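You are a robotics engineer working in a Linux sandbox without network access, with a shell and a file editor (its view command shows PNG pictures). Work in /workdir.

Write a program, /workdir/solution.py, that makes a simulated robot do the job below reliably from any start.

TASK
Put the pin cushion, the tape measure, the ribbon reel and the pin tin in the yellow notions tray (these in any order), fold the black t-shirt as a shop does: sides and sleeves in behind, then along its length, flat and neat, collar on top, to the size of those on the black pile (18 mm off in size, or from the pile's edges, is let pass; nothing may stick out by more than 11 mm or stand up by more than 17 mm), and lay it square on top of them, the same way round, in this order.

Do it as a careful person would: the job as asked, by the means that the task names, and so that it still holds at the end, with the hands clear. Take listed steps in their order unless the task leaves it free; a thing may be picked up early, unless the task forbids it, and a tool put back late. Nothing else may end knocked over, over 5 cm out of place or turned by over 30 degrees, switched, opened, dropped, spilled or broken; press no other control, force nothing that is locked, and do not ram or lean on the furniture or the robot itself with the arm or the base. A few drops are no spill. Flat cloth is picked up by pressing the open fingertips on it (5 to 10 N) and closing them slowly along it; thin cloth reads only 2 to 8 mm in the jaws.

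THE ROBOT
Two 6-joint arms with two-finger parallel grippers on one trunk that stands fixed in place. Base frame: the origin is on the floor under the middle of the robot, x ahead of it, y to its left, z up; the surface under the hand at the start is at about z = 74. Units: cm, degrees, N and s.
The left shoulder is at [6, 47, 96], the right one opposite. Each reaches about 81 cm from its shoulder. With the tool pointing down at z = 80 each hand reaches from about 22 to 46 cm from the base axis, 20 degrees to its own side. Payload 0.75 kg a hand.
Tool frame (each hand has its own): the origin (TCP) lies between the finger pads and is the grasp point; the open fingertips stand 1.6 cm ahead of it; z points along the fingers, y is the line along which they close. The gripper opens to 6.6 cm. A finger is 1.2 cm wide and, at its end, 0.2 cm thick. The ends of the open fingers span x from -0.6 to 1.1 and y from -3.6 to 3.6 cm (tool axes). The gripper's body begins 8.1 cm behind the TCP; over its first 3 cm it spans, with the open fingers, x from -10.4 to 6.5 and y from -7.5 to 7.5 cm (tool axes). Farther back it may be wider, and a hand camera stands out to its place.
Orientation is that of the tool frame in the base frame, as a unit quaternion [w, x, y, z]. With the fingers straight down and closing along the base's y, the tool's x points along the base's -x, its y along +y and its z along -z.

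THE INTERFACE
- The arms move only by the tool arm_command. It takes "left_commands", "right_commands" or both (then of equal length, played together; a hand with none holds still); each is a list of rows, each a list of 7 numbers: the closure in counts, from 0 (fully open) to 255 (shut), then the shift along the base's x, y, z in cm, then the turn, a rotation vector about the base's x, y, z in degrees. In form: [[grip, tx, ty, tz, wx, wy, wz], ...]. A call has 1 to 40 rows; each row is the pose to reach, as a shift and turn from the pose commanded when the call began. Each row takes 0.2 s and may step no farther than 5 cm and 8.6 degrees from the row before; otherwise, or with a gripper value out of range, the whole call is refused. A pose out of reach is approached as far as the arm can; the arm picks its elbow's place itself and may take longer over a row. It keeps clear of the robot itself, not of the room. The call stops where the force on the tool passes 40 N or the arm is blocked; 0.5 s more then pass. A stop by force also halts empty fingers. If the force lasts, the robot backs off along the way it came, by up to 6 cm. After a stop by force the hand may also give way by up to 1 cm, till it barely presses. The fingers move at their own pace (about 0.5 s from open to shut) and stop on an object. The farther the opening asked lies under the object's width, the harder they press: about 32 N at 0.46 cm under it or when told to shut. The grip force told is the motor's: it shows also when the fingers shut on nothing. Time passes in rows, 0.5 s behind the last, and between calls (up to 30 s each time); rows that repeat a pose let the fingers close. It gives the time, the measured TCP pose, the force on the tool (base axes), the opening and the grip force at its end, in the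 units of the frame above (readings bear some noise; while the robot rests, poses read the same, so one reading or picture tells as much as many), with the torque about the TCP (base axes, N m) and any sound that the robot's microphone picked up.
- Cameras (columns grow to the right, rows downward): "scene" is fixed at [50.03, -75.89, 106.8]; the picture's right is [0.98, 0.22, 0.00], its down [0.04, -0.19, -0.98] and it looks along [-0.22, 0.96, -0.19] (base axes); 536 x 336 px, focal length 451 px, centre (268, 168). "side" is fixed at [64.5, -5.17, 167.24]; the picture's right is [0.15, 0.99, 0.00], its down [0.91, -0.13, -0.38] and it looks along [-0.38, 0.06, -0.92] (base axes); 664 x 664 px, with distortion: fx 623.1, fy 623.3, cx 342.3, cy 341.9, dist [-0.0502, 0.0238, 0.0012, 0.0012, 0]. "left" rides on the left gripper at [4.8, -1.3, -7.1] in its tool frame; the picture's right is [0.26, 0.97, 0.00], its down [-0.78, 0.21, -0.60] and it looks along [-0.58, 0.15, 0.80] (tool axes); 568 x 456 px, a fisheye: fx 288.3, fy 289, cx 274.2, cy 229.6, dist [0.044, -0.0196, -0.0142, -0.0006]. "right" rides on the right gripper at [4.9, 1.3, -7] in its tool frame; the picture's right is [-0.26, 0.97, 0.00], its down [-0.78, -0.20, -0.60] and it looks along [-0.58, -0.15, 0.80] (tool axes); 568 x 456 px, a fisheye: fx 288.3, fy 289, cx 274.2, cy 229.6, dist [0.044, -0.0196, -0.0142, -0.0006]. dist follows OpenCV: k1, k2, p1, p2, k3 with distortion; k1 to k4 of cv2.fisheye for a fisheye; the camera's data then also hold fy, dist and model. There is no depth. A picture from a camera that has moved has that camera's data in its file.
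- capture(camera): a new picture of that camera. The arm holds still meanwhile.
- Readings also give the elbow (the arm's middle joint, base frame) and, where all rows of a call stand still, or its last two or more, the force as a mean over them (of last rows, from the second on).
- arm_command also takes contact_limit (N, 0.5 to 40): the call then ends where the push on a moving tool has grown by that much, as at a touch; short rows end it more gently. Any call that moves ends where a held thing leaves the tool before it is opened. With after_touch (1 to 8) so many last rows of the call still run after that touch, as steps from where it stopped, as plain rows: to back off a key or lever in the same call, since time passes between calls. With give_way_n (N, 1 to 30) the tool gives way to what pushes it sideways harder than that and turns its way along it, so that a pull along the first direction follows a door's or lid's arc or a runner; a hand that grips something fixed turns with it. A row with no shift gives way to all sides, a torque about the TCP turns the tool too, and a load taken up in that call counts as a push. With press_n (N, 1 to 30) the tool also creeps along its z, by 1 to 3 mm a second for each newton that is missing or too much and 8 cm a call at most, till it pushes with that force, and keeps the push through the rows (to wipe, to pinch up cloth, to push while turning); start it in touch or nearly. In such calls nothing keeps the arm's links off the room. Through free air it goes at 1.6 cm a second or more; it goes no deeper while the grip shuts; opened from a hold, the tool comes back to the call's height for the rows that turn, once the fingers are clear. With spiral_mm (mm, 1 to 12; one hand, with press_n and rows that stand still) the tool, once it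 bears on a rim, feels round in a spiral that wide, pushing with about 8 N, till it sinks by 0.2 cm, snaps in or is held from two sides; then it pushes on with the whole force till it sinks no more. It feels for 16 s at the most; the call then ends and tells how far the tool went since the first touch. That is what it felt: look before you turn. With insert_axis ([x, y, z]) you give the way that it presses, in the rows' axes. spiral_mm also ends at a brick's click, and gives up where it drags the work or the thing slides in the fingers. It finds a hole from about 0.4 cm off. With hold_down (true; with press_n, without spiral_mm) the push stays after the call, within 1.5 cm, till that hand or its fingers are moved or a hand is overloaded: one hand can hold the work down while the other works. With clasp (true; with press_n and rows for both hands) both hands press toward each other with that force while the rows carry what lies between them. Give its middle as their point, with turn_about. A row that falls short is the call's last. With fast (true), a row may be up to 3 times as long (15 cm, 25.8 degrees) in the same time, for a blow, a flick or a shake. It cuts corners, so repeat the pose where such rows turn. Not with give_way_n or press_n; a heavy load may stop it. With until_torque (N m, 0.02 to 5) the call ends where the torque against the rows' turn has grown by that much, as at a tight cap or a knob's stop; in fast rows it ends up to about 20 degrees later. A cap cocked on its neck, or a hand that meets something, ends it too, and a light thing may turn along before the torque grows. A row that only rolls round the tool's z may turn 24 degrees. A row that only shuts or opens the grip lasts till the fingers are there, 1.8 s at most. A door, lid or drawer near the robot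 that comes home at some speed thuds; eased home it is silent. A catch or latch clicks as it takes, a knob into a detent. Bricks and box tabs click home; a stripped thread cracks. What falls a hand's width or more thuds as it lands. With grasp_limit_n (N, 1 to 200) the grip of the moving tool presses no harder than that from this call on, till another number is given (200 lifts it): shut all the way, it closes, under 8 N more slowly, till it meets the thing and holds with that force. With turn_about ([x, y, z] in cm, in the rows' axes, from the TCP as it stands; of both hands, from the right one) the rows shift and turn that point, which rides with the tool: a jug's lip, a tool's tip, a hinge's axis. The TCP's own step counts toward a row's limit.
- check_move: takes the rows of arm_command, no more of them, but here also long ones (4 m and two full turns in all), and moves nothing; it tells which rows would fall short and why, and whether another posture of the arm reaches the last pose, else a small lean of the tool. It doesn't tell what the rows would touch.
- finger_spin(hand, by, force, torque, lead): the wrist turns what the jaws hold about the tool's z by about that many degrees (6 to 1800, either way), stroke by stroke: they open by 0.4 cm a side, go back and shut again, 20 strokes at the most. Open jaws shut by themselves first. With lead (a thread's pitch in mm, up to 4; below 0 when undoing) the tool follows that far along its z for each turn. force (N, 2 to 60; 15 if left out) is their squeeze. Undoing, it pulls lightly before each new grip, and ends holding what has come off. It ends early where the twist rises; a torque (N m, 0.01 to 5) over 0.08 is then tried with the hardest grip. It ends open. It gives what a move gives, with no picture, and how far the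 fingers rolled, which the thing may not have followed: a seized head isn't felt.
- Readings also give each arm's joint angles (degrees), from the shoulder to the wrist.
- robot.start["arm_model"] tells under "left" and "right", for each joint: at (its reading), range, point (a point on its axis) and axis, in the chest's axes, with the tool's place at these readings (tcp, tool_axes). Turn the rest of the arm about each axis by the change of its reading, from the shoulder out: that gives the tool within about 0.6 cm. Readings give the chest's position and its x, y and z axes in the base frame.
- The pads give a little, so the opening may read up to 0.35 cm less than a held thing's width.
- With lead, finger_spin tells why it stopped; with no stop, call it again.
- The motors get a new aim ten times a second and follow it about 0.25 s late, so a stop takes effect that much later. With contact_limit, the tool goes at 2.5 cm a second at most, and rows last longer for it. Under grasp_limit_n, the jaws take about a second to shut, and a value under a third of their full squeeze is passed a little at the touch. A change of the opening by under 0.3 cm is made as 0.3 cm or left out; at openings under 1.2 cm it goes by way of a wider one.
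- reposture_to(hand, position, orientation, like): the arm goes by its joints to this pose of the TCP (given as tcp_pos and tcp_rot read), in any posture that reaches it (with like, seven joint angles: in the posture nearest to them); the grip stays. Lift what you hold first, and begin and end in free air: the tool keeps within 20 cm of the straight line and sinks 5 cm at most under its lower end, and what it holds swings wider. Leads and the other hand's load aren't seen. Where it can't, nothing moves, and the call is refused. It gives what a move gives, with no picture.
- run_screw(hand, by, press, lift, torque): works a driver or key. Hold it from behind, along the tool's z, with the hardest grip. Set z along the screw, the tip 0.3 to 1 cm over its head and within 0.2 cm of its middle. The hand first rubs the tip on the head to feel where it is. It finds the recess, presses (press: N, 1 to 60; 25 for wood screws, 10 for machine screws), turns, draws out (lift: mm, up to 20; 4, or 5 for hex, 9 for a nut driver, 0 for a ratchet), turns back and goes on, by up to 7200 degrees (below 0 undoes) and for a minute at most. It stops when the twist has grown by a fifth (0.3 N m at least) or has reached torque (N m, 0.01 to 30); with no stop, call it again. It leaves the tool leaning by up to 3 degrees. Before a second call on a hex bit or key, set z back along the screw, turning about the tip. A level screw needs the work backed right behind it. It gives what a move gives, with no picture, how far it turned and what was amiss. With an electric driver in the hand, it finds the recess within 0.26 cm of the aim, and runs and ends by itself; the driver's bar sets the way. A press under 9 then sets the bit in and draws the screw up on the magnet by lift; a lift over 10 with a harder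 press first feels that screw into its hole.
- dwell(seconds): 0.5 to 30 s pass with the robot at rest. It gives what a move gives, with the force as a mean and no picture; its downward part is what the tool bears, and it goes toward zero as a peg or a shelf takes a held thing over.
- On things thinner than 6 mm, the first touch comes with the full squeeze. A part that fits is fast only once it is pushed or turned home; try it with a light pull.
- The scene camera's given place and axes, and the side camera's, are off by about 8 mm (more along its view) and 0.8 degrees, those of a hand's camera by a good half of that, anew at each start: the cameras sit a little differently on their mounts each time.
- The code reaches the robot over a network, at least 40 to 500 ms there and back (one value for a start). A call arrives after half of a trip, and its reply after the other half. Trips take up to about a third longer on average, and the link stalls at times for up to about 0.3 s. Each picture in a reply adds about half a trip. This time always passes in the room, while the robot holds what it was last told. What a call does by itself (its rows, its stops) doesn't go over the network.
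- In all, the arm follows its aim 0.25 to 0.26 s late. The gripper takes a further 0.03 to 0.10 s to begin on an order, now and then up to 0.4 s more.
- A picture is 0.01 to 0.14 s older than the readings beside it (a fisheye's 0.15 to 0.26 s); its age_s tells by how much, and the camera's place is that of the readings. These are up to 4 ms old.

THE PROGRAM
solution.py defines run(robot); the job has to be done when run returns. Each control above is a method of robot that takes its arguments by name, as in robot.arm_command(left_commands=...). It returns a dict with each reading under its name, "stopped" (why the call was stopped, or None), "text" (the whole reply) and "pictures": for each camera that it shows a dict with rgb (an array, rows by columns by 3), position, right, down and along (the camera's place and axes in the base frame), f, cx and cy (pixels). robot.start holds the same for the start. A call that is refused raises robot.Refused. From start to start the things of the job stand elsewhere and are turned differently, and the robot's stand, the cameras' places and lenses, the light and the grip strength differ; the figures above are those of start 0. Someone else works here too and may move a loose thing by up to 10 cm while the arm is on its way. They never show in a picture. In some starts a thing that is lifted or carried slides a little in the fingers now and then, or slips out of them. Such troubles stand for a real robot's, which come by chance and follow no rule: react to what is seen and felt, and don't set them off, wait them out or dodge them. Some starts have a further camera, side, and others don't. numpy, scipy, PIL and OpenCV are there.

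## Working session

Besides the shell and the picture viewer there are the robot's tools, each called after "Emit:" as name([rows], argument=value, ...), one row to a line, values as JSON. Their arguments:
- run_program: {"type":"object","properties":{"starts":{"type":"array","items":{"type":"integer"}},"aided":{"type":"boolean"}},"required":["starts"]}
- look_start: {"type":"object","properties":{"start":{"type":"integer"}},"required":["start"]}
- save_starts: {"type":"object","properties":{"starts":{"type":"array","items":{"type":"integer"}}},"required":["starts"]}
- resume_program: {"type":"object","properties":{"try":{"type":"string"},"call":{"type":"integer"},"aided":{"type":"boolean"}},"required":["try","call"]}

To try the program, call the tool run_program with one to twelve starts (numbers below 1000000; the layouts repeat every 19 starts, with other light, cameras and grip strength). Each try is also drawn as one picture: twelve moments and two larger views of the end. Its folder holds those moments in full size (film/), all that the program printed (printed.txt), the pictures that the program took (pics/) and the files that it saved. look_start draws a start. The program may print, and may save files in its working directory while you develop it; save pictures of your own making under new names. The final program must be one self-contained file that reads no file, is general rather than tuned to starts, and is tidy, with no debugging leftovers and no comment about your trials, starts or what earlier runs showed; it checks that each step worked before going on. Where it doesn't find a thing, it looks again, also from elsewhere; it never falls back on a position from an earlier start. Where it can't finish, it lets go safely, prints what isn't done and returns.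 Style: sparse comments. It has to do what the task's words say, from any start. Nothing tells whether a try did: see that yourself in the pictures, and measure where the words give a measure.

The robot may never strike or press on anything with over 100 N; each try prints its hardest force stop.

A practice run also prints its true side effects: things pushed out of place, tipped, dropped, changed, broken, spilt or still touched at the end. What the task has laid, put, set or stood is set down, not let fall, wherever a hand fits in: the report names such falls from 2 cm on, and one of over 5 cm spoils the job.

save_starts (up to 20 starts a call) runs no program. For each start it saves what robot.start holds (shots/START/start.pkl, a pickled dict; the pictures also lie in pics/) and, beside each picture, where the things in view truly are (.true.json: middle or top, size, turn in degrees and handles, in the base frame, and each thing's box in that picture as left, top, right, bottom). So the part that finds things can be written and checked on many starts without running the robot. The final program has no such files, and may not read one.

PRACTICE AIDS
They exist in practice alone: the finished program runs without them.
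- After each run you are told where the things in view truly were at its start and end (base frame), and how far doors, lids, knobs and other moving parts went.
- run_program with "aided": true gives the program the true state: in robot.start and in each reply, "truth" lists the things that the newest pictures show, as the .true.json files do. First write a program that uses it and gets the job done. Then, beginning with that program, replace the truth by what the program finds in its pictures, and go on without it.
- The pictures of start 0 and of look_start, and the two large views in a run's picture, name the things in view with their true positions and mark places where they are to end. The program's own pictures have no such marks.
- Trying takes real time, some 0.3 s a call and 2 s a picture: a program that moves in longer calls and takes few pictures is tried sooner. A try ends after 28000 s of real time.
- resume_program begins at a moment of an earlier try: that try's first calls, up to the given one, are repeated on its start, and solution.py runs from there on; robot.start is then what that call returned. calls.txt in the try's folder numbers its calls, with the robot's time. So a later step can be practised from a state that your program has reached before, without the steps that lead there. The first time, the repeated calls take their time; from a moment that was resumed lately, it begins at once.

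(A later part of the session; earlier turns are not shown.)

```bash
cd /workdir; cat dev/d_cloth.py; cat dev/f_main.py; cat dev/dbg.py
```

```text
# ---------------------------------------------------------------- handling cloth

GATHER = 5.6


def level_tool(hand, xy, yaw):
    """The orientation nearest to tool(yaw), either way round, that reaches xy with both fingertips level."""
    outward = radial(hand, xy)
    turn = wrap(yaw - outward, 180)
    for share in (1, 0.8, 0.6, 0.4, 0.2, 0):
        for tilt in range(0, 46 if share == 0 else 40, 3):
            rot = tool(outward + share * turn, tilt)
            if Posture(hand, at(xy, TABLE), rot).lack(1.5) == 0:
                return rot
    return tool(outward, 45)


def yaw_of(rot):
    return heading(rot.apply([-1.0, 0, 1.0]))


def pressing(hand, xy, rot):
    """The height to ask for so that the fingertips bear on the table: the arm is stiffer near its shoulder."""
    return TABLE + 0.9 * abs(rot.apply([1.0, 0, 0])[2]) + np.interp(distance(hand, xy), [35, 48, 58, 66, 72], [0.25, 0.1, -0.15, -0.5, -0.7])


class Slip(Trouble):
    """The cloth got away or does not lie as it should; it can be taken up anew."""


class Frame:
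    """A place and a heading on the table; points in it are given as (ahead, left)."""

    def __init__(self, origin, yaw):
        self.origin, self.yaw = np.array(origin[:2], float), yaw

    def place(self, ahead, left):
        return self.origin + turned([ahead, left], self.yaw)

    def local(self, points):
        return turned(points - self.origin, -self.yaw)


class Cloth:
    """Sees the shirt on the table, pinches it up and lets it go."""

    def __init__(self, arms, eyes, notions, pictures, near, left_end):
        self.arms, self.eyes, self.notions, self.near = arms, eyes, notions, near
        self.takes, self.lays, self.misses, self.by_sleeve = 0, 0, 0, False
        self.chart = Chart(near + 0.3, near + 58, -55, min(left_end - 1, 48), 0.3)
        chart = Chart(near + 1, near + 58, -88, 25, 0.4)
        share, count = votes(pictures, chart, TABLE + 1, lambda colour: ~pale(colour) & ~yellow(colour))
        solid = ndimage.binary_fill_holes((share > 0.85) & (count > 1))
        blobs = sorted(chart.blobs(chart.grown(chart.grown(solid, -4), 4), 120)[:2], key=lambda b: chart.y[b].mean())
        if len(blobs) < 2:
            raise Trouble("the shirt and the pile could not be told apart")
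        middle, yaw, length, width = chart.box(blobs[0])
        self.pile = Pile(arms, eyes, near, (*middle, wrap(yaw, 90)))

    def without_pile(self, picture, chart):
        scale = (picture.place[2] - TABLE) / (picture.place[2] - TABLE - self.pile.height)
        corners = np.vstack([self.pile.corners(), picture.place[:2] + scale * (self.pile.corners() - picture.place[:2])])
        return ~chart.grown(chart.hull(corners), 1.2)

    def silhouette(self, pictures):
        """Sets the shirt's mask on the chart, and the mask of its print; False if it is not in the pictures."""
        chart = self.chart
        black, bright = np.zeros((2, *chart.x.shape), bool)
        for p in pictures:
            colour, seen = p.top(chart, TABLE + 0.3)
            seen &= self.without_pile(p, chart)
            black |= seen & dark(colour)
            bright |= seen & ~dark(colour)
        blobs = chart.blobs(chart.grown(chart.grown(black & ~bright, -0.4), 0.4), 40)
        if blobs:
            self.mask, self.pictures, self.seen = blobs[0], pictures, black | bright
            self.print = chart.grown(chart.grown(self.mask & bright, -0.6), 0.6)
        return bool(blobs)

    def survey(self):
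        """Looks at the shirt with both hands, from elsewhere if it does not show."""
        x = np.clip(self.near + 7, 33, 39)
        for y, yaw in ((14, -15), (34, 5)):
            if self.silhouette(self.eyes.look({h: ((x, y * s, 112), tool(yaw * s)) for h, s in SIDE.items()})):
                return
        raise Trouble("the shirt is not to be seen")

    def extreme(self, direction):
        edge = outline(self.chart, self.mask)
        return edge[np.argmax(edge @ direction)]

    def corner(self, tip, depth=1.6):
        """The place to pinch a tip of the silhouette, and the heading into the cloth there."""
        around = self.mask & (np.linalg.norm(self.chart.xy - tip, axis=-1) < 4)
        inward = unit(self.chart.xy[around].mean(0) - tip)
        return tip + depth * inward, heading(inward)

    def covered(self, frame, ahead, left):
        """The share of an oblong, given by its ranges in a frame, that the silhouette covers."""
        points = np.stack(np.meshgrid(np.arange(*ahead, 0.5), np.arange(*left, 0.5)), -1)
        return float(self.chart.sample(self.mask, frame.origin + turned(points, frame.yaw)).mean())

    def holds(self, hand):
        return self.arms.grip[hand] == SHUT and self.arms.width(hand) > EMPTY

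    def grasp(self, down, shut, on_table=True, force=4.5):
        """Plays the way down, makes sure of the press, and plays the closing; True if all these hands then hold cloth."""
        arms = self.arms
        sunk = arms.bear_on(down, force + min(self.misses, 3))
        higher = {h: (arms.force(h)[2] - 7) / arms.stiffness(h) - sunk[h] for h in down}
        shut = {h: [(p - sunk[h] * UP, r, g) for p, r, g in shut[h]] for h in shut}
        if arms.reply["stopped"] or not arms.move(shut, rest=1, grasp_limit_n=200):
            if arms.reply["stopped"]:
                self.let_go(shut, JAWS)
                return False
            arms.move({h: [(None, None, SHUT)] for h in shut}, rest=2)
        held = list(filter(self.holds, shut))
        for h in held * on_table:
            log("TOUCH", h, distance(h, arms.aim[h][0]), sunk[h], arms.level[h] + higher[h])
            arms.note_touch(h, higher[h])
        self.misses = 0 if len(held) == len(shut) else self.misses + 1
        return not self.misses

    def gather(self, grasps, base=0.0):
        """grasps: {hand: (xy, rot)}. Presses the open fingertips on the cloth, base above the table, and shuts them."""
        down, shut = {}, {}
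        for h, (xy, rot) in grasps.items():
            z = pressing(h, xy, rot) + base
            down[h] = [(at(xy, z + dz), rot, counts(GATHER)) for dz in (8, 2.2, 0.8, 0)]
            shut[h] = [(at(xy, z + 0.3 * s), None, counts(GATHER * (1 - s))) for s in (0.2, 0.4, 0.6, 0.8, 1)]
        return self.grasp(down, shut, not base)

    def pinch(self, grasps):
        """grasps: {hand: (xy, yaw)}. Gathers the cloth there, closing across that heading as far as the reach allows."""
        return self.gather({h: (xy, level_tool(h, xy, yaw)) for h, (xy, yaw) in grasps.items()})

    def take_tips(self, tips, depths=(1.6, 3, 4.5)):
        """tips: {hand: a tip of the silhouette}. Pinches them, farther in after a miss."""
        for depth in depths:
            if self.pinch({h: self.corner(tip, depth) for h, tip in tips.items() if not self.holds(h)}):
                return True
        self.let_go(tips)
        return False

    def pegs(self, grasps, depth=1.8, margin=0.8):
        """grasps: {hand: (place on the outline, heading into the cloth, rot)}. Pinches the edge from outside, deeper after a miss."""
        for more in (0.0, 1.0, 2.0):
            down, shut, opening = {}, {}, depth + margin + more
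            for h, (edge, into, rot) in grasps.items():
                if not self.holds(h):
                    closing = rot.apply([0, 1.0, 0])
                    closing *= np.sign(closing[:2] @ along(into))
                    onward, inside = at(unit(closing[:2]), 0), at(along(into), 0)
                    outer = at(edge, pressing(h, edge, rot) - 0.1 * more) - margin * onward
                    outer += (1.3 + more) * (inside - (inside @ onward) * onward)
                    down[h] = [(outer + opening / 2 * closing + dz * UP, rot, counts(opening)) for dz in (4 if more else 7, 2.2, 0.8, 0)]
                    shut[h] = [(outer + 0.75 * s * opening * onward + (1 - s) * opening / 2 * closing, None, counts(opening * (1 - s)))
                               for s in (0.25, 0.5, 0.75, 1)]
            if self.grasp(down, shut):
                return True
        self.let_go(grasps)
        return False

    def bear(self, paths, hands=HANDS, slack=0.0, **options):
        """A move with cloth in these hands; one that lays it down may end early, within slack of its goal."""
        if not self.arms.move(paths, **options) or not all(map(self.holds, hands)):
            if any(norm(self.arms.tip(h) - paths[h][-1][0]) >= slack for h in hands):
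                raise Slip("the shirt slipped from the fingers")

    def let_go(self, hands, opening=4.0, lift=7.0):
        self.arms.move({h: [(None, None, counts(opening)), (self.arms.aim[h][0] + lift * UP, None, None)] for h in hands})

    def lay_down(self, hands, onward, far=3.5):
        """Opens the fingers and strokes the pinched edge flat in a heading."""
        stroke = at(far * along(onward), 0)
        self.arms.move({h: [(None, None, counts(2.4))] + [(self.arms.aim[h][0] + share * stroke + dz * UP, None, None)
                                                           for share, dz in ((0.7, 0), (1, 2), (1, 7))] for h in hands}, step=2.5)

    def shove(self, start, goal, ahead, half, thickness=0.3):
        """Slides the shirt from one frame to another, under a light press of both hands side by side."""
        z = TABLE + thickness
        sunk = self.arms.bear_on({h: [(at(start.place(ahead, half * s), z + dz), tool(-45 * s, 35), counts(2.0)) for dz in (6, 1.3, 0)]
                                  for h, s in SIDE.items()}, 3.3)
        self.arms.move({h: [(at(goal.place(ahead, half * s), z + dz), None, None) for dz in (-sunk[h], 1.5, 6)]
                        for h, s in SIDE.items()}, step=1.8)


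# ---------------------------------------------------------------- the job

def attempt(arms, what, step):
    """Does a step and takes the hands clear; if it fails, says so and returns False."""
    try:
        try:
            step()
        finally:
            arms.withdraw()
    except Exception as trouble:
        log("FAILED", what, __import__("traceback").format_exc())
        print("Not done: %s (%s)" % (what, trouble))
        return False
    return True


def work(arms):
    eyes = Eyes(arms)
    pictures = eyes.calibrate()
    near, left_end = table_edges(pictures)
    notions = Notions(arms, eyes, pictures, near, left_end)
    shirt = Stacker(arms, eyes, notions, pictures, near, left_end)
    keep(arms=arms, eyes=eyes, notions=notions, cloth=shirt, pile=shirt.pile)
    arms.rest("right")
    if attempt(arms, "putting the notions in the tray, and all that follows", notions.clear_away):
        attempt(arms, "folding the shirt and laying it on the pile", shirt.stack)
        attempt(arms, "putting the pile back", shirt.pile.put_back)
    if attempt(arms, "putting the tray back", notions.put_back_tray):
        attempt(arms, "keeping the notions in the tray", lambda: notions.clear_away(aside=False))
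    log("END"); shirt.pile.sight()
    side_shot(arms)
    side_shot(arms, "scene")


def run(robot):
    arms = Arms(robot)
    attempt(arms, "finding the things, and all that follows", lambda: work(arms))


import time as _time, pickle as _pickle
_T0 = _time.time()
_N = [0]
_DATA = []
_TRUTH = {}
_LAST = []
def _fmt(x):
    if isinstance(x, (np.ndarray, float, np.floating)): return np.round(x, 2).tolist()
    if isinstance(x, (tuple, list)): return [_fmt(v) for v in x]
    if isinstance(x, dict): return {k: _fmt(v) for k, v in x.items()}
    return x
def log(*a):
    with open("log.txt", "a") as f:
        print("[%4.0f]" % (_time.time() - _T0), *[_fmt(x) for x in a], file=f)
def _keep(name, *what):
    with open(name, "ab") as f:
        _pickle.dump(what, f)
_play0 = Arms.play
_STATE = {}
def _snapshot():
    out = {}
    for k, o in _STATE.items():
        out[k] = (type(o).__name__, {a: v for a, v in vars(o).items() if a not in ("robot", "arms", "eyes", "clear", "check", "mask", "pictures", "seen", "fold", "notions", "pile") and (a, k) != ("print", "cloth")})
        d = out[k][1]
        if "reply" in d: d["reply"] = {a: v for a, v in d["reply"].items() if a not in ("pictures", "truth", "text", "arm_model")}
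        if "chart" in d: c = d["chart"]; d["chart"] = (c.x[0, 0], c.x[-1, 0] + c.cell / 2, c.y[0, 0], c.y[0, -1] + c.cell / 2, c.cell)
    try: _pickle.dumps(out)
    except Exception as e: return log("NOSNAP", e)
    _keep("state.pkl", _N[0], out)
def restore(robot, **classes):
    import base64
    _, name, (n, state, (e, cl)) = min(_pickle.loads(base64.b64decode(_RESUME)), key=lambda r: abs(r[0] - robot.start["time_s"]))
    _LAST.append(name); globals()["WHICH"] = name; _LAST.clear(); log("RESUME", name, robot.start["time_s"], _time.time())
    _N[0] = n
    _keep("calib.pkl", e, cl)
    for k, (cls, d) in state.items():
        o = _STATE[k] = object.__new__(classes.get(k) or globals()[cls])
        vars(o).update(d)
        if "chart" in d: o.chart = Chart(*d["chart"])
    for k, o in _STATE.items():
        if k != "arms": o.arms = _STATE["arms"]
        if k not in ("arms", "eyes"): o.eyes = _STATE["eyes"]
    _STATE["cloth"].pile, _STATE["cloth"].notions = _STATE["pile"], _STATE["notions"]
    for k, d in {"arms": dict(level={h: 0.0 for h in HANDS}, touches={h: [] for h in HANDS}), "cloth": dict(misses=0, by_sleeve=False), "pile": dict(clearance=0.0, barred=[]), "notions": dict(barred=[])}.items():
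        for a, v in d.items(): vars(_STATE[k]).setdefault(a, v)
    vars(_STATE["pile"]).setdefault("overhang", 0.0)
    vars(_STATE["cloth"]).setdefault("lays", 0)
    vars(_STATE["pile"]).setdefault("mark", None)
    vars(_STATE["pile"]).setdefault("print", None)
    _STATE["arms"].robot = robot
    vars(_STATE["arms"]).setdefault("unsure", set(HANDS))
    _STATE["eyes"].clear = {h: cv2.imdecode(np.frombuffer(c, np.uint8), 0) for h, c in cl.items()}
    return _STATE
def keep(**k):
    _STATE.update(k)
    log("table", k["cloth"].near, k["notions"].aside, "pile", k["pile"].pose, "tray", k["notions"].tray)
def _play1(self, rows, options):
    before = dict(self.sent)
    ok = _play0(self, rows, options)
    _N[0] += 1
    for h in rows[-1]:
        p, r = self.aim[h]
        log("#%d t=%.1f" % (_N[0], self.reply["time_s"]), h[0], len(rows), "to", np.round(p, 1), "tilt %d" % np.degrees(np.arccos(min(1, -r.as_matrix()[2, 2]))), "err", np.round(self.tip(h) - p, 1),
            "F", np.round(self.reply[h + "_force"]).astype(int), "w", self.width(h), options or "", self.reply["stopped"] or "", "" if ok else "NOTOK")
    if not ok or "out of reach" in self.reply["text"] or "sound" in self.reply["text"]:
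        log("TEXT", [l for l in self.reply["text"].split("\n") if not l.startswith(("left_", "right_", "chest", "time_s", "left j", "right j"))])
    _keep("moves.pkl", _N[0], before, rows, {k: v for k, v in self.reply.items() if k not in ("pictures", "truth")}, dict(self.sent), dict(self.grip))
    _snapshot()
    return ok
Arms.play = _play1
def _shot1(self, hand):
    reply = self.arms.robot.capture(camera=hand)
    _LAST[:] = reply.get("truth", [])
    _N[0] += 1
    for t in reply.get("truth", []):
        _TRUTH[t["name"]] = t
    t = [x for x in reply.get("truth", []) if x["name"] == "black t-shirt"]
    log("#%d pic" % _N[0], hand, t and {k: t[0].get(k) for k in ("own_corners", "neck", "lies_open", "top_z")} or "")
    _keep("shots.pkl", _N[0], hand, {k: v for k, v in reply["pictures"][hand].items() if k != "rgb"}, self.arms.reading(hand), reply.get("truth"))
    return Picture(reply["pictures"][hand], hand, *self.arms.reading(hand))
Eyes.shot = _shot1
_fit0 = fit_errors
def fit_errors(pictures, clear):
    e, n = _fit0(pictures, clear)
    log("calib", n, e)
    _keep("calib.pkl", e, {h: cv2.imencode(".png", c)[1].tobytes() for h, c in clear.items()})
    return e, n
def side_shot(arms, cam="side"):
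    try: reply = arms.robot.capture(camera=cam)
    except Exception: return
    _N[0] += 1
    for t in reply.get("truth", []):
        _TRUTH[t["name"]] = t
    t = [x for x in reply.get("truth", []) if x["name"] == "black t-shirt"]
    log("#%d pic" % _N[0], cam, t and {k: t[0].get(k) for k in ("own_corners", "neck", "lies_open", "top_z")} or "")
_measure0, _push0 = Pile.measure, Pile.push
def _measure1(self):
    p = _measure0(self)
    log("PILE", self.pose, self.size, np.r_[getattr(self, 'last', (0, 0))], [t["centre"][:2] + [t["yaw"] + 90] for t in sorted(_LAST, key=lambda t: t.get("centre", [0] * 3)[2]) if "folded" in t["name"]])
    return p
def _push1(self, *a):
    log("PUSH", a[1:], "expect", pushed(self.pose, self.size, *a[1:])[0])
    _push0(self, *a)
Pile.measure, Pile.push = _measure1, _push1
```

```bash
cd /workdir; cat dev/d_a_pile.py; cat tmp/sc.py
```

```text
# ---------------------------------------------------------------- the pile

SLAB, GYRATION, SKID = 2.07, 10.2, 0.45
RIMS = np.array([1.2, 0.4, 2.1, 0.4])  # how far off the fold, a side, the collar and a side the fingers meet the pile


def outline(chart, mask):
    contour = max(cv2.findContours(mask.astype(np.uint8), cv2.RETR_EXTERNAL, cv2.CHAIN_APPROX_NONE)[0], key=len)
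    return chart.xy[contour[:, 0, 1], contour[:, 0, 0]]


def long_axis(points):
    return heading(np.linalg.eigh(np.cov(points.T))[1][:, -1])


def fit_rectangle(layers, pose, size, give):
    """Pose (x, y, heading) and size of the rectangle that the nearest of each point's layers lies on."""
    def misses(v):
        off = off_square(layers, v[:2], v[2], v[3:] / 2).min(0)
        return np.r_[np.sign(off) * np.sqrt(np.log1p((off / 0.5) ** 2)), (v[:2] - pose[:2]), (v[3:] - size) / give]

    v = least_squares(misses, np.r_[pose, size], max_nfev=40).x
    return v[:3], v[3:]


def pushed(pose, size, face, lever, slant, travel, opening=JAWS):
    """The pile's pose, and the fingers' place and heading, after a push that far right of a face's middle."""
    half = np.where(face % 2, size[1], size[0]) / 2 + RIMS[np.asarray(face, int)]
    turn = np.degrees(travel * (lever * np.cos(np.radians(slant)) - half * np.sin(np.radians(slant))) / GYRATION ** 2)
    way = pose[..., 2] + 90 * face + turn
    middle = pose[..., :2] + (travel * np.sinc(turn / 360))[..., None] * along(way + slant - turn / 2)
    lever = np.clip(lever, opening / 2 - 7.9, 7.9 - opening / 2)
    fingers = middle - half[..., None] * along(way) - lever[..., None] * along(way + 90)
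    middle -= (SKID * travel * np.sin(np.radians(slant)))[..., None] * along(way + 90)
    return np.concatenate([middle, (pose[..., 2] + turn)[..., None]], -1), fingers, way


def strain(hand, fingers, way):
    """The price of a push in a heading: some where the fingers have to lean, much where they cannot get to."""
    offset = fingers - SHOULDER[hand][:2]
    reach = np.linalg.norm(offset, axis=-1)
    limit = 61.5 + np.clip(4.5 + 13 * (offset * along(way)).sum(-1) / reach, 0, 4.5)
    leaning_back = 0.2 * np.maximum(reach - limit, 0) ** 2 + 50 * (reach > 68)
    return 0.12 * np.maximum(reach - 59.5, 0) + leaning_back + 0.4 * np.maximum(29.5 - fingers[..., 0], 0) ** 2


class Pile:
    """The pile is beyond the left hand's reach, so it is slid to where both hands can lay the shirt on it, and back."""

    def __init__(self, arms, eyes, near, pose):
        self.arms, self.eyes, self.near = arms, eyes, near
        self.pose, self.size, self.height = np.array(pose, float), np.array([22.6, 20.2]), 3 * SLAB
        self.home, self.print, self.mark, self.beside, self.overhang = None, None, None, None, 0.0
        self.clearance, self.barred = 0.0, []
        self.station = np.array([np.clip(38, near + 8.5, near + 18.5), -2, 0])

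    def corners(self):
        return self.pose[:2] + turned(SQUARE * self.size / 2, self.pose[2])

    def sight(self):
        """From a picture from above: the pile's outline and its print, and a function that places such points at a height."""
        picture = self.eyes.look_at("right", self.pose[:2], 46, radial("right", self.pose) - 10, 7, -5)
        chart = Chart.around(self.pose, 32, 0.2)
        colour, clear = picture.top(chart, TABLE)
        seen = clear & (chart.x > self.near + 0.5)
        if self.beside:
            seen &= off_square(chart.xy, *self.beside) > 0.6
        solid = ndimage.binary_fill_holes(chart.grown(chart.grown(dark(colour) & seen, 0.8), -0.8))
        blobs = chart.blobs(chart.grown(chart.grown(solid, -1.5), 1.5), 150)
        if not blobs:
            raise Trouble("the pile is not to be seen")
        blob = min(blobs, key=lambda b: norm(chart.xy[b].mean(0) - self.pose[:2]))
        blob = ndimage.binary_fill_holes(blob | chart.grown(chart.hull(chart.xy[blob]), -2.5))
        edge = outline(chart, blob)
        edge = edge[(chart.sample(chart.grown(seen, -0.8), edge) > 0.5) & (edge[:, 0] > self.near + 3.6)]
        bright = clear & (shade(colour) > 1.25 * np.median(shade(colour)[blob]))
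        patches = [p for p in chart.blobs(chart.grown(chart.grown(bright, -0.8), 0.8), 15) if blob[p].mean() > 0.7 and chart.area(p) < 120]
        foot, high = picture.place[:2], picture.place[2] - TABLE
        return edge, chart.xy[patches[0]] if patches else [], lambda points, z: foot + (points - foot) * (1 - z / high)

    def measure(self):
        """Fits the pile's box to its outline, and notes the place and the axis of the print on top."""
        for _ in range(3):
            before = self.pose
            edge, patch, raised = self.sight()
            layers = np.array([raised(edge, z) for z in (1.0, self.height / 2, self.height - 0.8)])
            middle, _, yaw = cv2.minAreaRect(layers[1].astype(np.float32))
            axis = before[2] + wrap(long_axis(patch) - before[2], 180) if len(patch) else before[2]
            self.print = np.r_[raised(patch, self.height).mean(0), axis] if len(patch) else None
            guess = np.r_[middle, axis + wrap(yaw - axis, 90)] if self.top() is self.pose else self.top()
            self.pose, size = fit_rectangle(layers, guess, self.size + self.overhang, 0.4 if self.home is None else 0.02)
            self.size = size - self.overhang
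            if norm(self.pose[:2] - before[:2]) < 4:
                break

    def find(self):
        """Measures the pile where it stands; the print lies toward the fold, away from the collar."""
        self.measure()
        if self.print is not None:
            if (self.print[:2] - self.pose[:2]) @ along(self.pose[2]) > 0:
                self.pose[2] = wrap(self.pose[2] + 180)
            self.mark = np.r_[turned(self.print[:2] - self.pose[:2], -self.pose[2]), wrap(self.print[2] - self.pose[2], 180)]
        self.home = self.pose.copy()

    def top(self):
        """The pose of the top shirt, told by its print."""
        if self.mark is None or self.print is None:
            return self.pose
        yaw = self.pose[2] + wrap(self.print[2] - self.mark[2] - self.pose[2], 180)
        return np.r_[self.print[:2] - turned(self.mark[:2], yaw), yaw]

    def options(self, poses, pushes, goal):
        """For each pose and push: the pose that it leads to, its price, and the hand that makes it."""
        face, lever, slant, travel = pushes.T
        strains = np.zeros((2, len(poses), len(pushes)))
        for share in (0, 0.5, 1):
            ends, fingers, way = pushed(poses[:, None], self.size, face, lever, slant, share * travel)
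            if share == 0:
                fingers = fingers - 2 * along(way)
                strains += 50 * (off_square(fingers, *self.beside) < 4) if self.beside else 0
            strains = np.maximum(strains, [strain(h, fingers, way) for h in HANDS])
        strains[0] += 100 * (self.arms.grip["left"] == SHUT)
        astray = (ends[..., 0] < min(self.near + 14, goal[0] - 2)) | (ends[..., 1] > max(goal[1], self.pose[1]) + 3)
        astray |= ends[..., 1] < min(goal[1], self.pose[1]) - 5
        if self.beside:
            astray |= (ends[..., 1] > -28) & (ends[..., 0] + 0.13 * np.abs(ends[..., 2]) > max(goal[0] + 3, self.pose[0] * (self.pose[1] > -28)))
        price = 1 + (0.015 + 0.0005 * abs(slant)) * travel + ((ends[..., 2] - poses[:, 2:]) / 100) ** 2 + strains.min(0)
        price += 0.06 * np.maximum(ends[..., 0] - goal[0] - 5, 0) + 50 * astray
        return ends, price, 1 - strains[::-1].argmin(0)

    def plan(self, goal, leeway):
        """The first push (hand, face, lever, slant, travel) on the cheapest way to a pose; None if no push is worth making."""
        def left_over(poses):
            return 1.5 * ((wrap(poses - goal) / leeway) ** 2).sum(-1)

        cell = leeway / 2
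        travels = cell[1] * np.array([1, 2, 3, 4.5, 6, 8, 10.5, 14])
        pushes = np.array(list(product(range(4), np.linspace(-6.9, 6.9, 7), (-14, 0, 14), travels)))
        turns = pushed(np.zeros(3), self.size, *pushes.T)[0][:, 2]
        pushes = pushes[(abs(turns) < 75) & (pushes[:, 3] > np.where(pushes[:, 2], 7, 1.2))]
        poses, costs, firsts = self.pose[None], np.zeros(1), np.zeros((1, 0))
        best, least, visited = None, left_over(self.pose), []
        for depth in range(9):
            ends, price, hands = self.options(poses, pushes, goal)
            for face, lever in self.barred * (depth == 0):
                price += 50 * (pushes[:, 0] == face) * (abs(pushes[:, 1] - lever) < 3)
            firsts = np.repeat(firsts, len(pushes), 0) if depth else np.c_[hands[0], pushes]
            poses, costs = ends.reshape(-1, 3), (costs[:, None] + price).ravel()
            total = costs + left_over(poses)
            if total.min() < least:
                best, least = firsts[total.argmin()], total.min()
            keep = np.flatnonzero((costs + 1 < least) & (costs < costs.min() + 7))
            keep = keep[np.argsort(costs[keep])]
            cells, cheapest = np.unique(np.round(wrap(poses[keep] - goal) / cell) @ [1, 1e3, 1e6], return_index=True)
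            keep = keep[cheapest[~np.isin(cells, visited)]]
            keep, visited = keep[np.argsort(total[keep])[:2500]], np.r_[visited, cells]
            if not len(keep):
                break
            poses, costs, firsts = poses[keep], costs[keep], firsts[keep]
        return None if best is None else (HANDS[int(best[0])], *best[1:])

    def push(self, hand, face, lever, slant, travel):
        """Pushes with the flanks of both open fingers, tips below the lowest shirt's rim, which also keeps the shirts in line."""
        arms = self.arms
        opening, gap = JAWS, 3.3 + 1.5 * len(self.barred)
        for _ in range(2):
            ends, fingers, ways = pushed(self.pose, self.size, face, lever, slant, np.linspace(0, travel, 9), opening)
            fingers, ways = np.vstack([fingers[0] - gap * along(ways[0]), fingers]), np.r_[ways[0], ways]
            flip = 180 * (abs(wrap(ways[5] - radial(hand, fingers[5]))) > 110)
            rots = [leaning(hand, at(xy, TABLE), tool(way + flip, 21, way)) for xy, way in zip(fingers, ways)]
            slopes = np.abs([rot.as_matrix()[2, :2] for rot in rots])
            opening = min(opening, 0.45 / (slopes[:, 1].max() + 1e-6))
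        low = [TABLE + 0.4 + np.clip(0.015 * (50 - distance(hand, xy)), 0, 0.25) + self.clearance for xy in fingers]
        path = [(at(xy, z + slope @ [0.9, opening / 2]), rot, counts(opening)) for xy, z, rot, slope in zip(fingers, low, rots, slopes)]
        start, rot, _ = path[0]
        if hand == "left":
            arms.rest("right")
        free = arms.move({hand: [(at(start, TABLE + 18), rot, counts(opening)), (start + 3 * UP, rot, None), path[0]]})
        rise = 0.3 + arms.force(hand)[2] / arms.stiffness(hand) if arms.force(hand)[2] > 4.5 else 0
        free = free and rise < 1.1 and arms.move({hand: [(p + rise * UP, r, g) for p, r, g in path[not rise:]]}, step=1.4, turn=4, rest=1)
        self.clearance = min(0.7 * self.clearance + 0.3 * (rise > 0 or not free), 0.6)
        got = int(np.linalg.norm(fingers - arms.tip(hand)[:2], axis=1).argmin())
        end = arms.aim[hand][0] - at(2.5 * along(ways[got]), -0.3)
        arms.move({hand: [(end, None, None), (at(end, TABLE + 17), None, None)]})
        if hand == "left":
            arms.rest(hand)
        self.pose = ends[max(got - 1, 0)]
        self.measure()
        self.barred = [] if free and norm(self.pose[:2] - ends[0, :2]) > 0.3 * travel else self.barred + [(face, lever)]

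    def slide(self, goal, leeway):
        """Pushes the pile to a pose; returns how many times the leeway is left."""
        self.barred = []
        for _ in range(14):
            push = self.plan(goal, leeway)
            if push is None or len(self.barred) > 3:
                break
            self.push(*push)
        return norm(wrap(self.pose - goal) / leeway)

    def fetch(self):
        """Brings the pile before the robot, with its collars away."""
        if self.home is None:
            self.find()
        else:
            self.measure()
        if self.slide(self.station, np.array([1.7, 2.2, 8])) > 2.5:
            raise Trouble("the pile could not be slid within reach")

    def topped(self, size):
        """Notes that one more shirt, of that size, lies on the pile."""
        self.overhang, self.height, self.mark = np.maximum(size - self.size, 0), self.height + SLAB, None

    def put_back(self):
        if self.home is not None:
            self.measure()
            self.slide(self.home, np.array([4, 4, 16]))
            if self.slide(self.home, np.array([2, 2, 8])) > 2.2:
                raise Trouble("the pile could not be slid back to its place")
import glob,re
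for d in sorted(glob.glob('runs/05[01]_*')):
    L=open(d+'/log.txt').read().split('\n')
    for i,l in enumerate(L):
        if '] TAKE' in l:
            j=max(k for k in range(i) if 'BUNDLE' in L[k]); out=[]
            for m in L[j:i]:
                g=re.search(r'#(\d+) t=(\S+) ([lr]) (\d+) to (\[.*?\]) tilt (\d+) err (\[.*?\]) F (\[.*?\]) w (\S+) (.*)',m)
                if g and eval(g[5])[2]<80:
                    p,e,F=eval(g[5]),eval(g[7]),eval(g[8]); st=re.search(r'row (\d+) \((\w)',g[10])
                    out.append((g[3],'z%.1f e%.1f F%d,%d,%d%s'%(p[2],e[2],*F,' STOP%s%s'%(st[1],st[2]) if st else ''),p))
            print(d[14:],'x%.0f'%out[0][2][0],l[l.index('TAKE')+5:][:22],l[-13:])
            for h in 'lr': print('     ',h,' | '.join(o[1] for o in out if o[0]==h))
```

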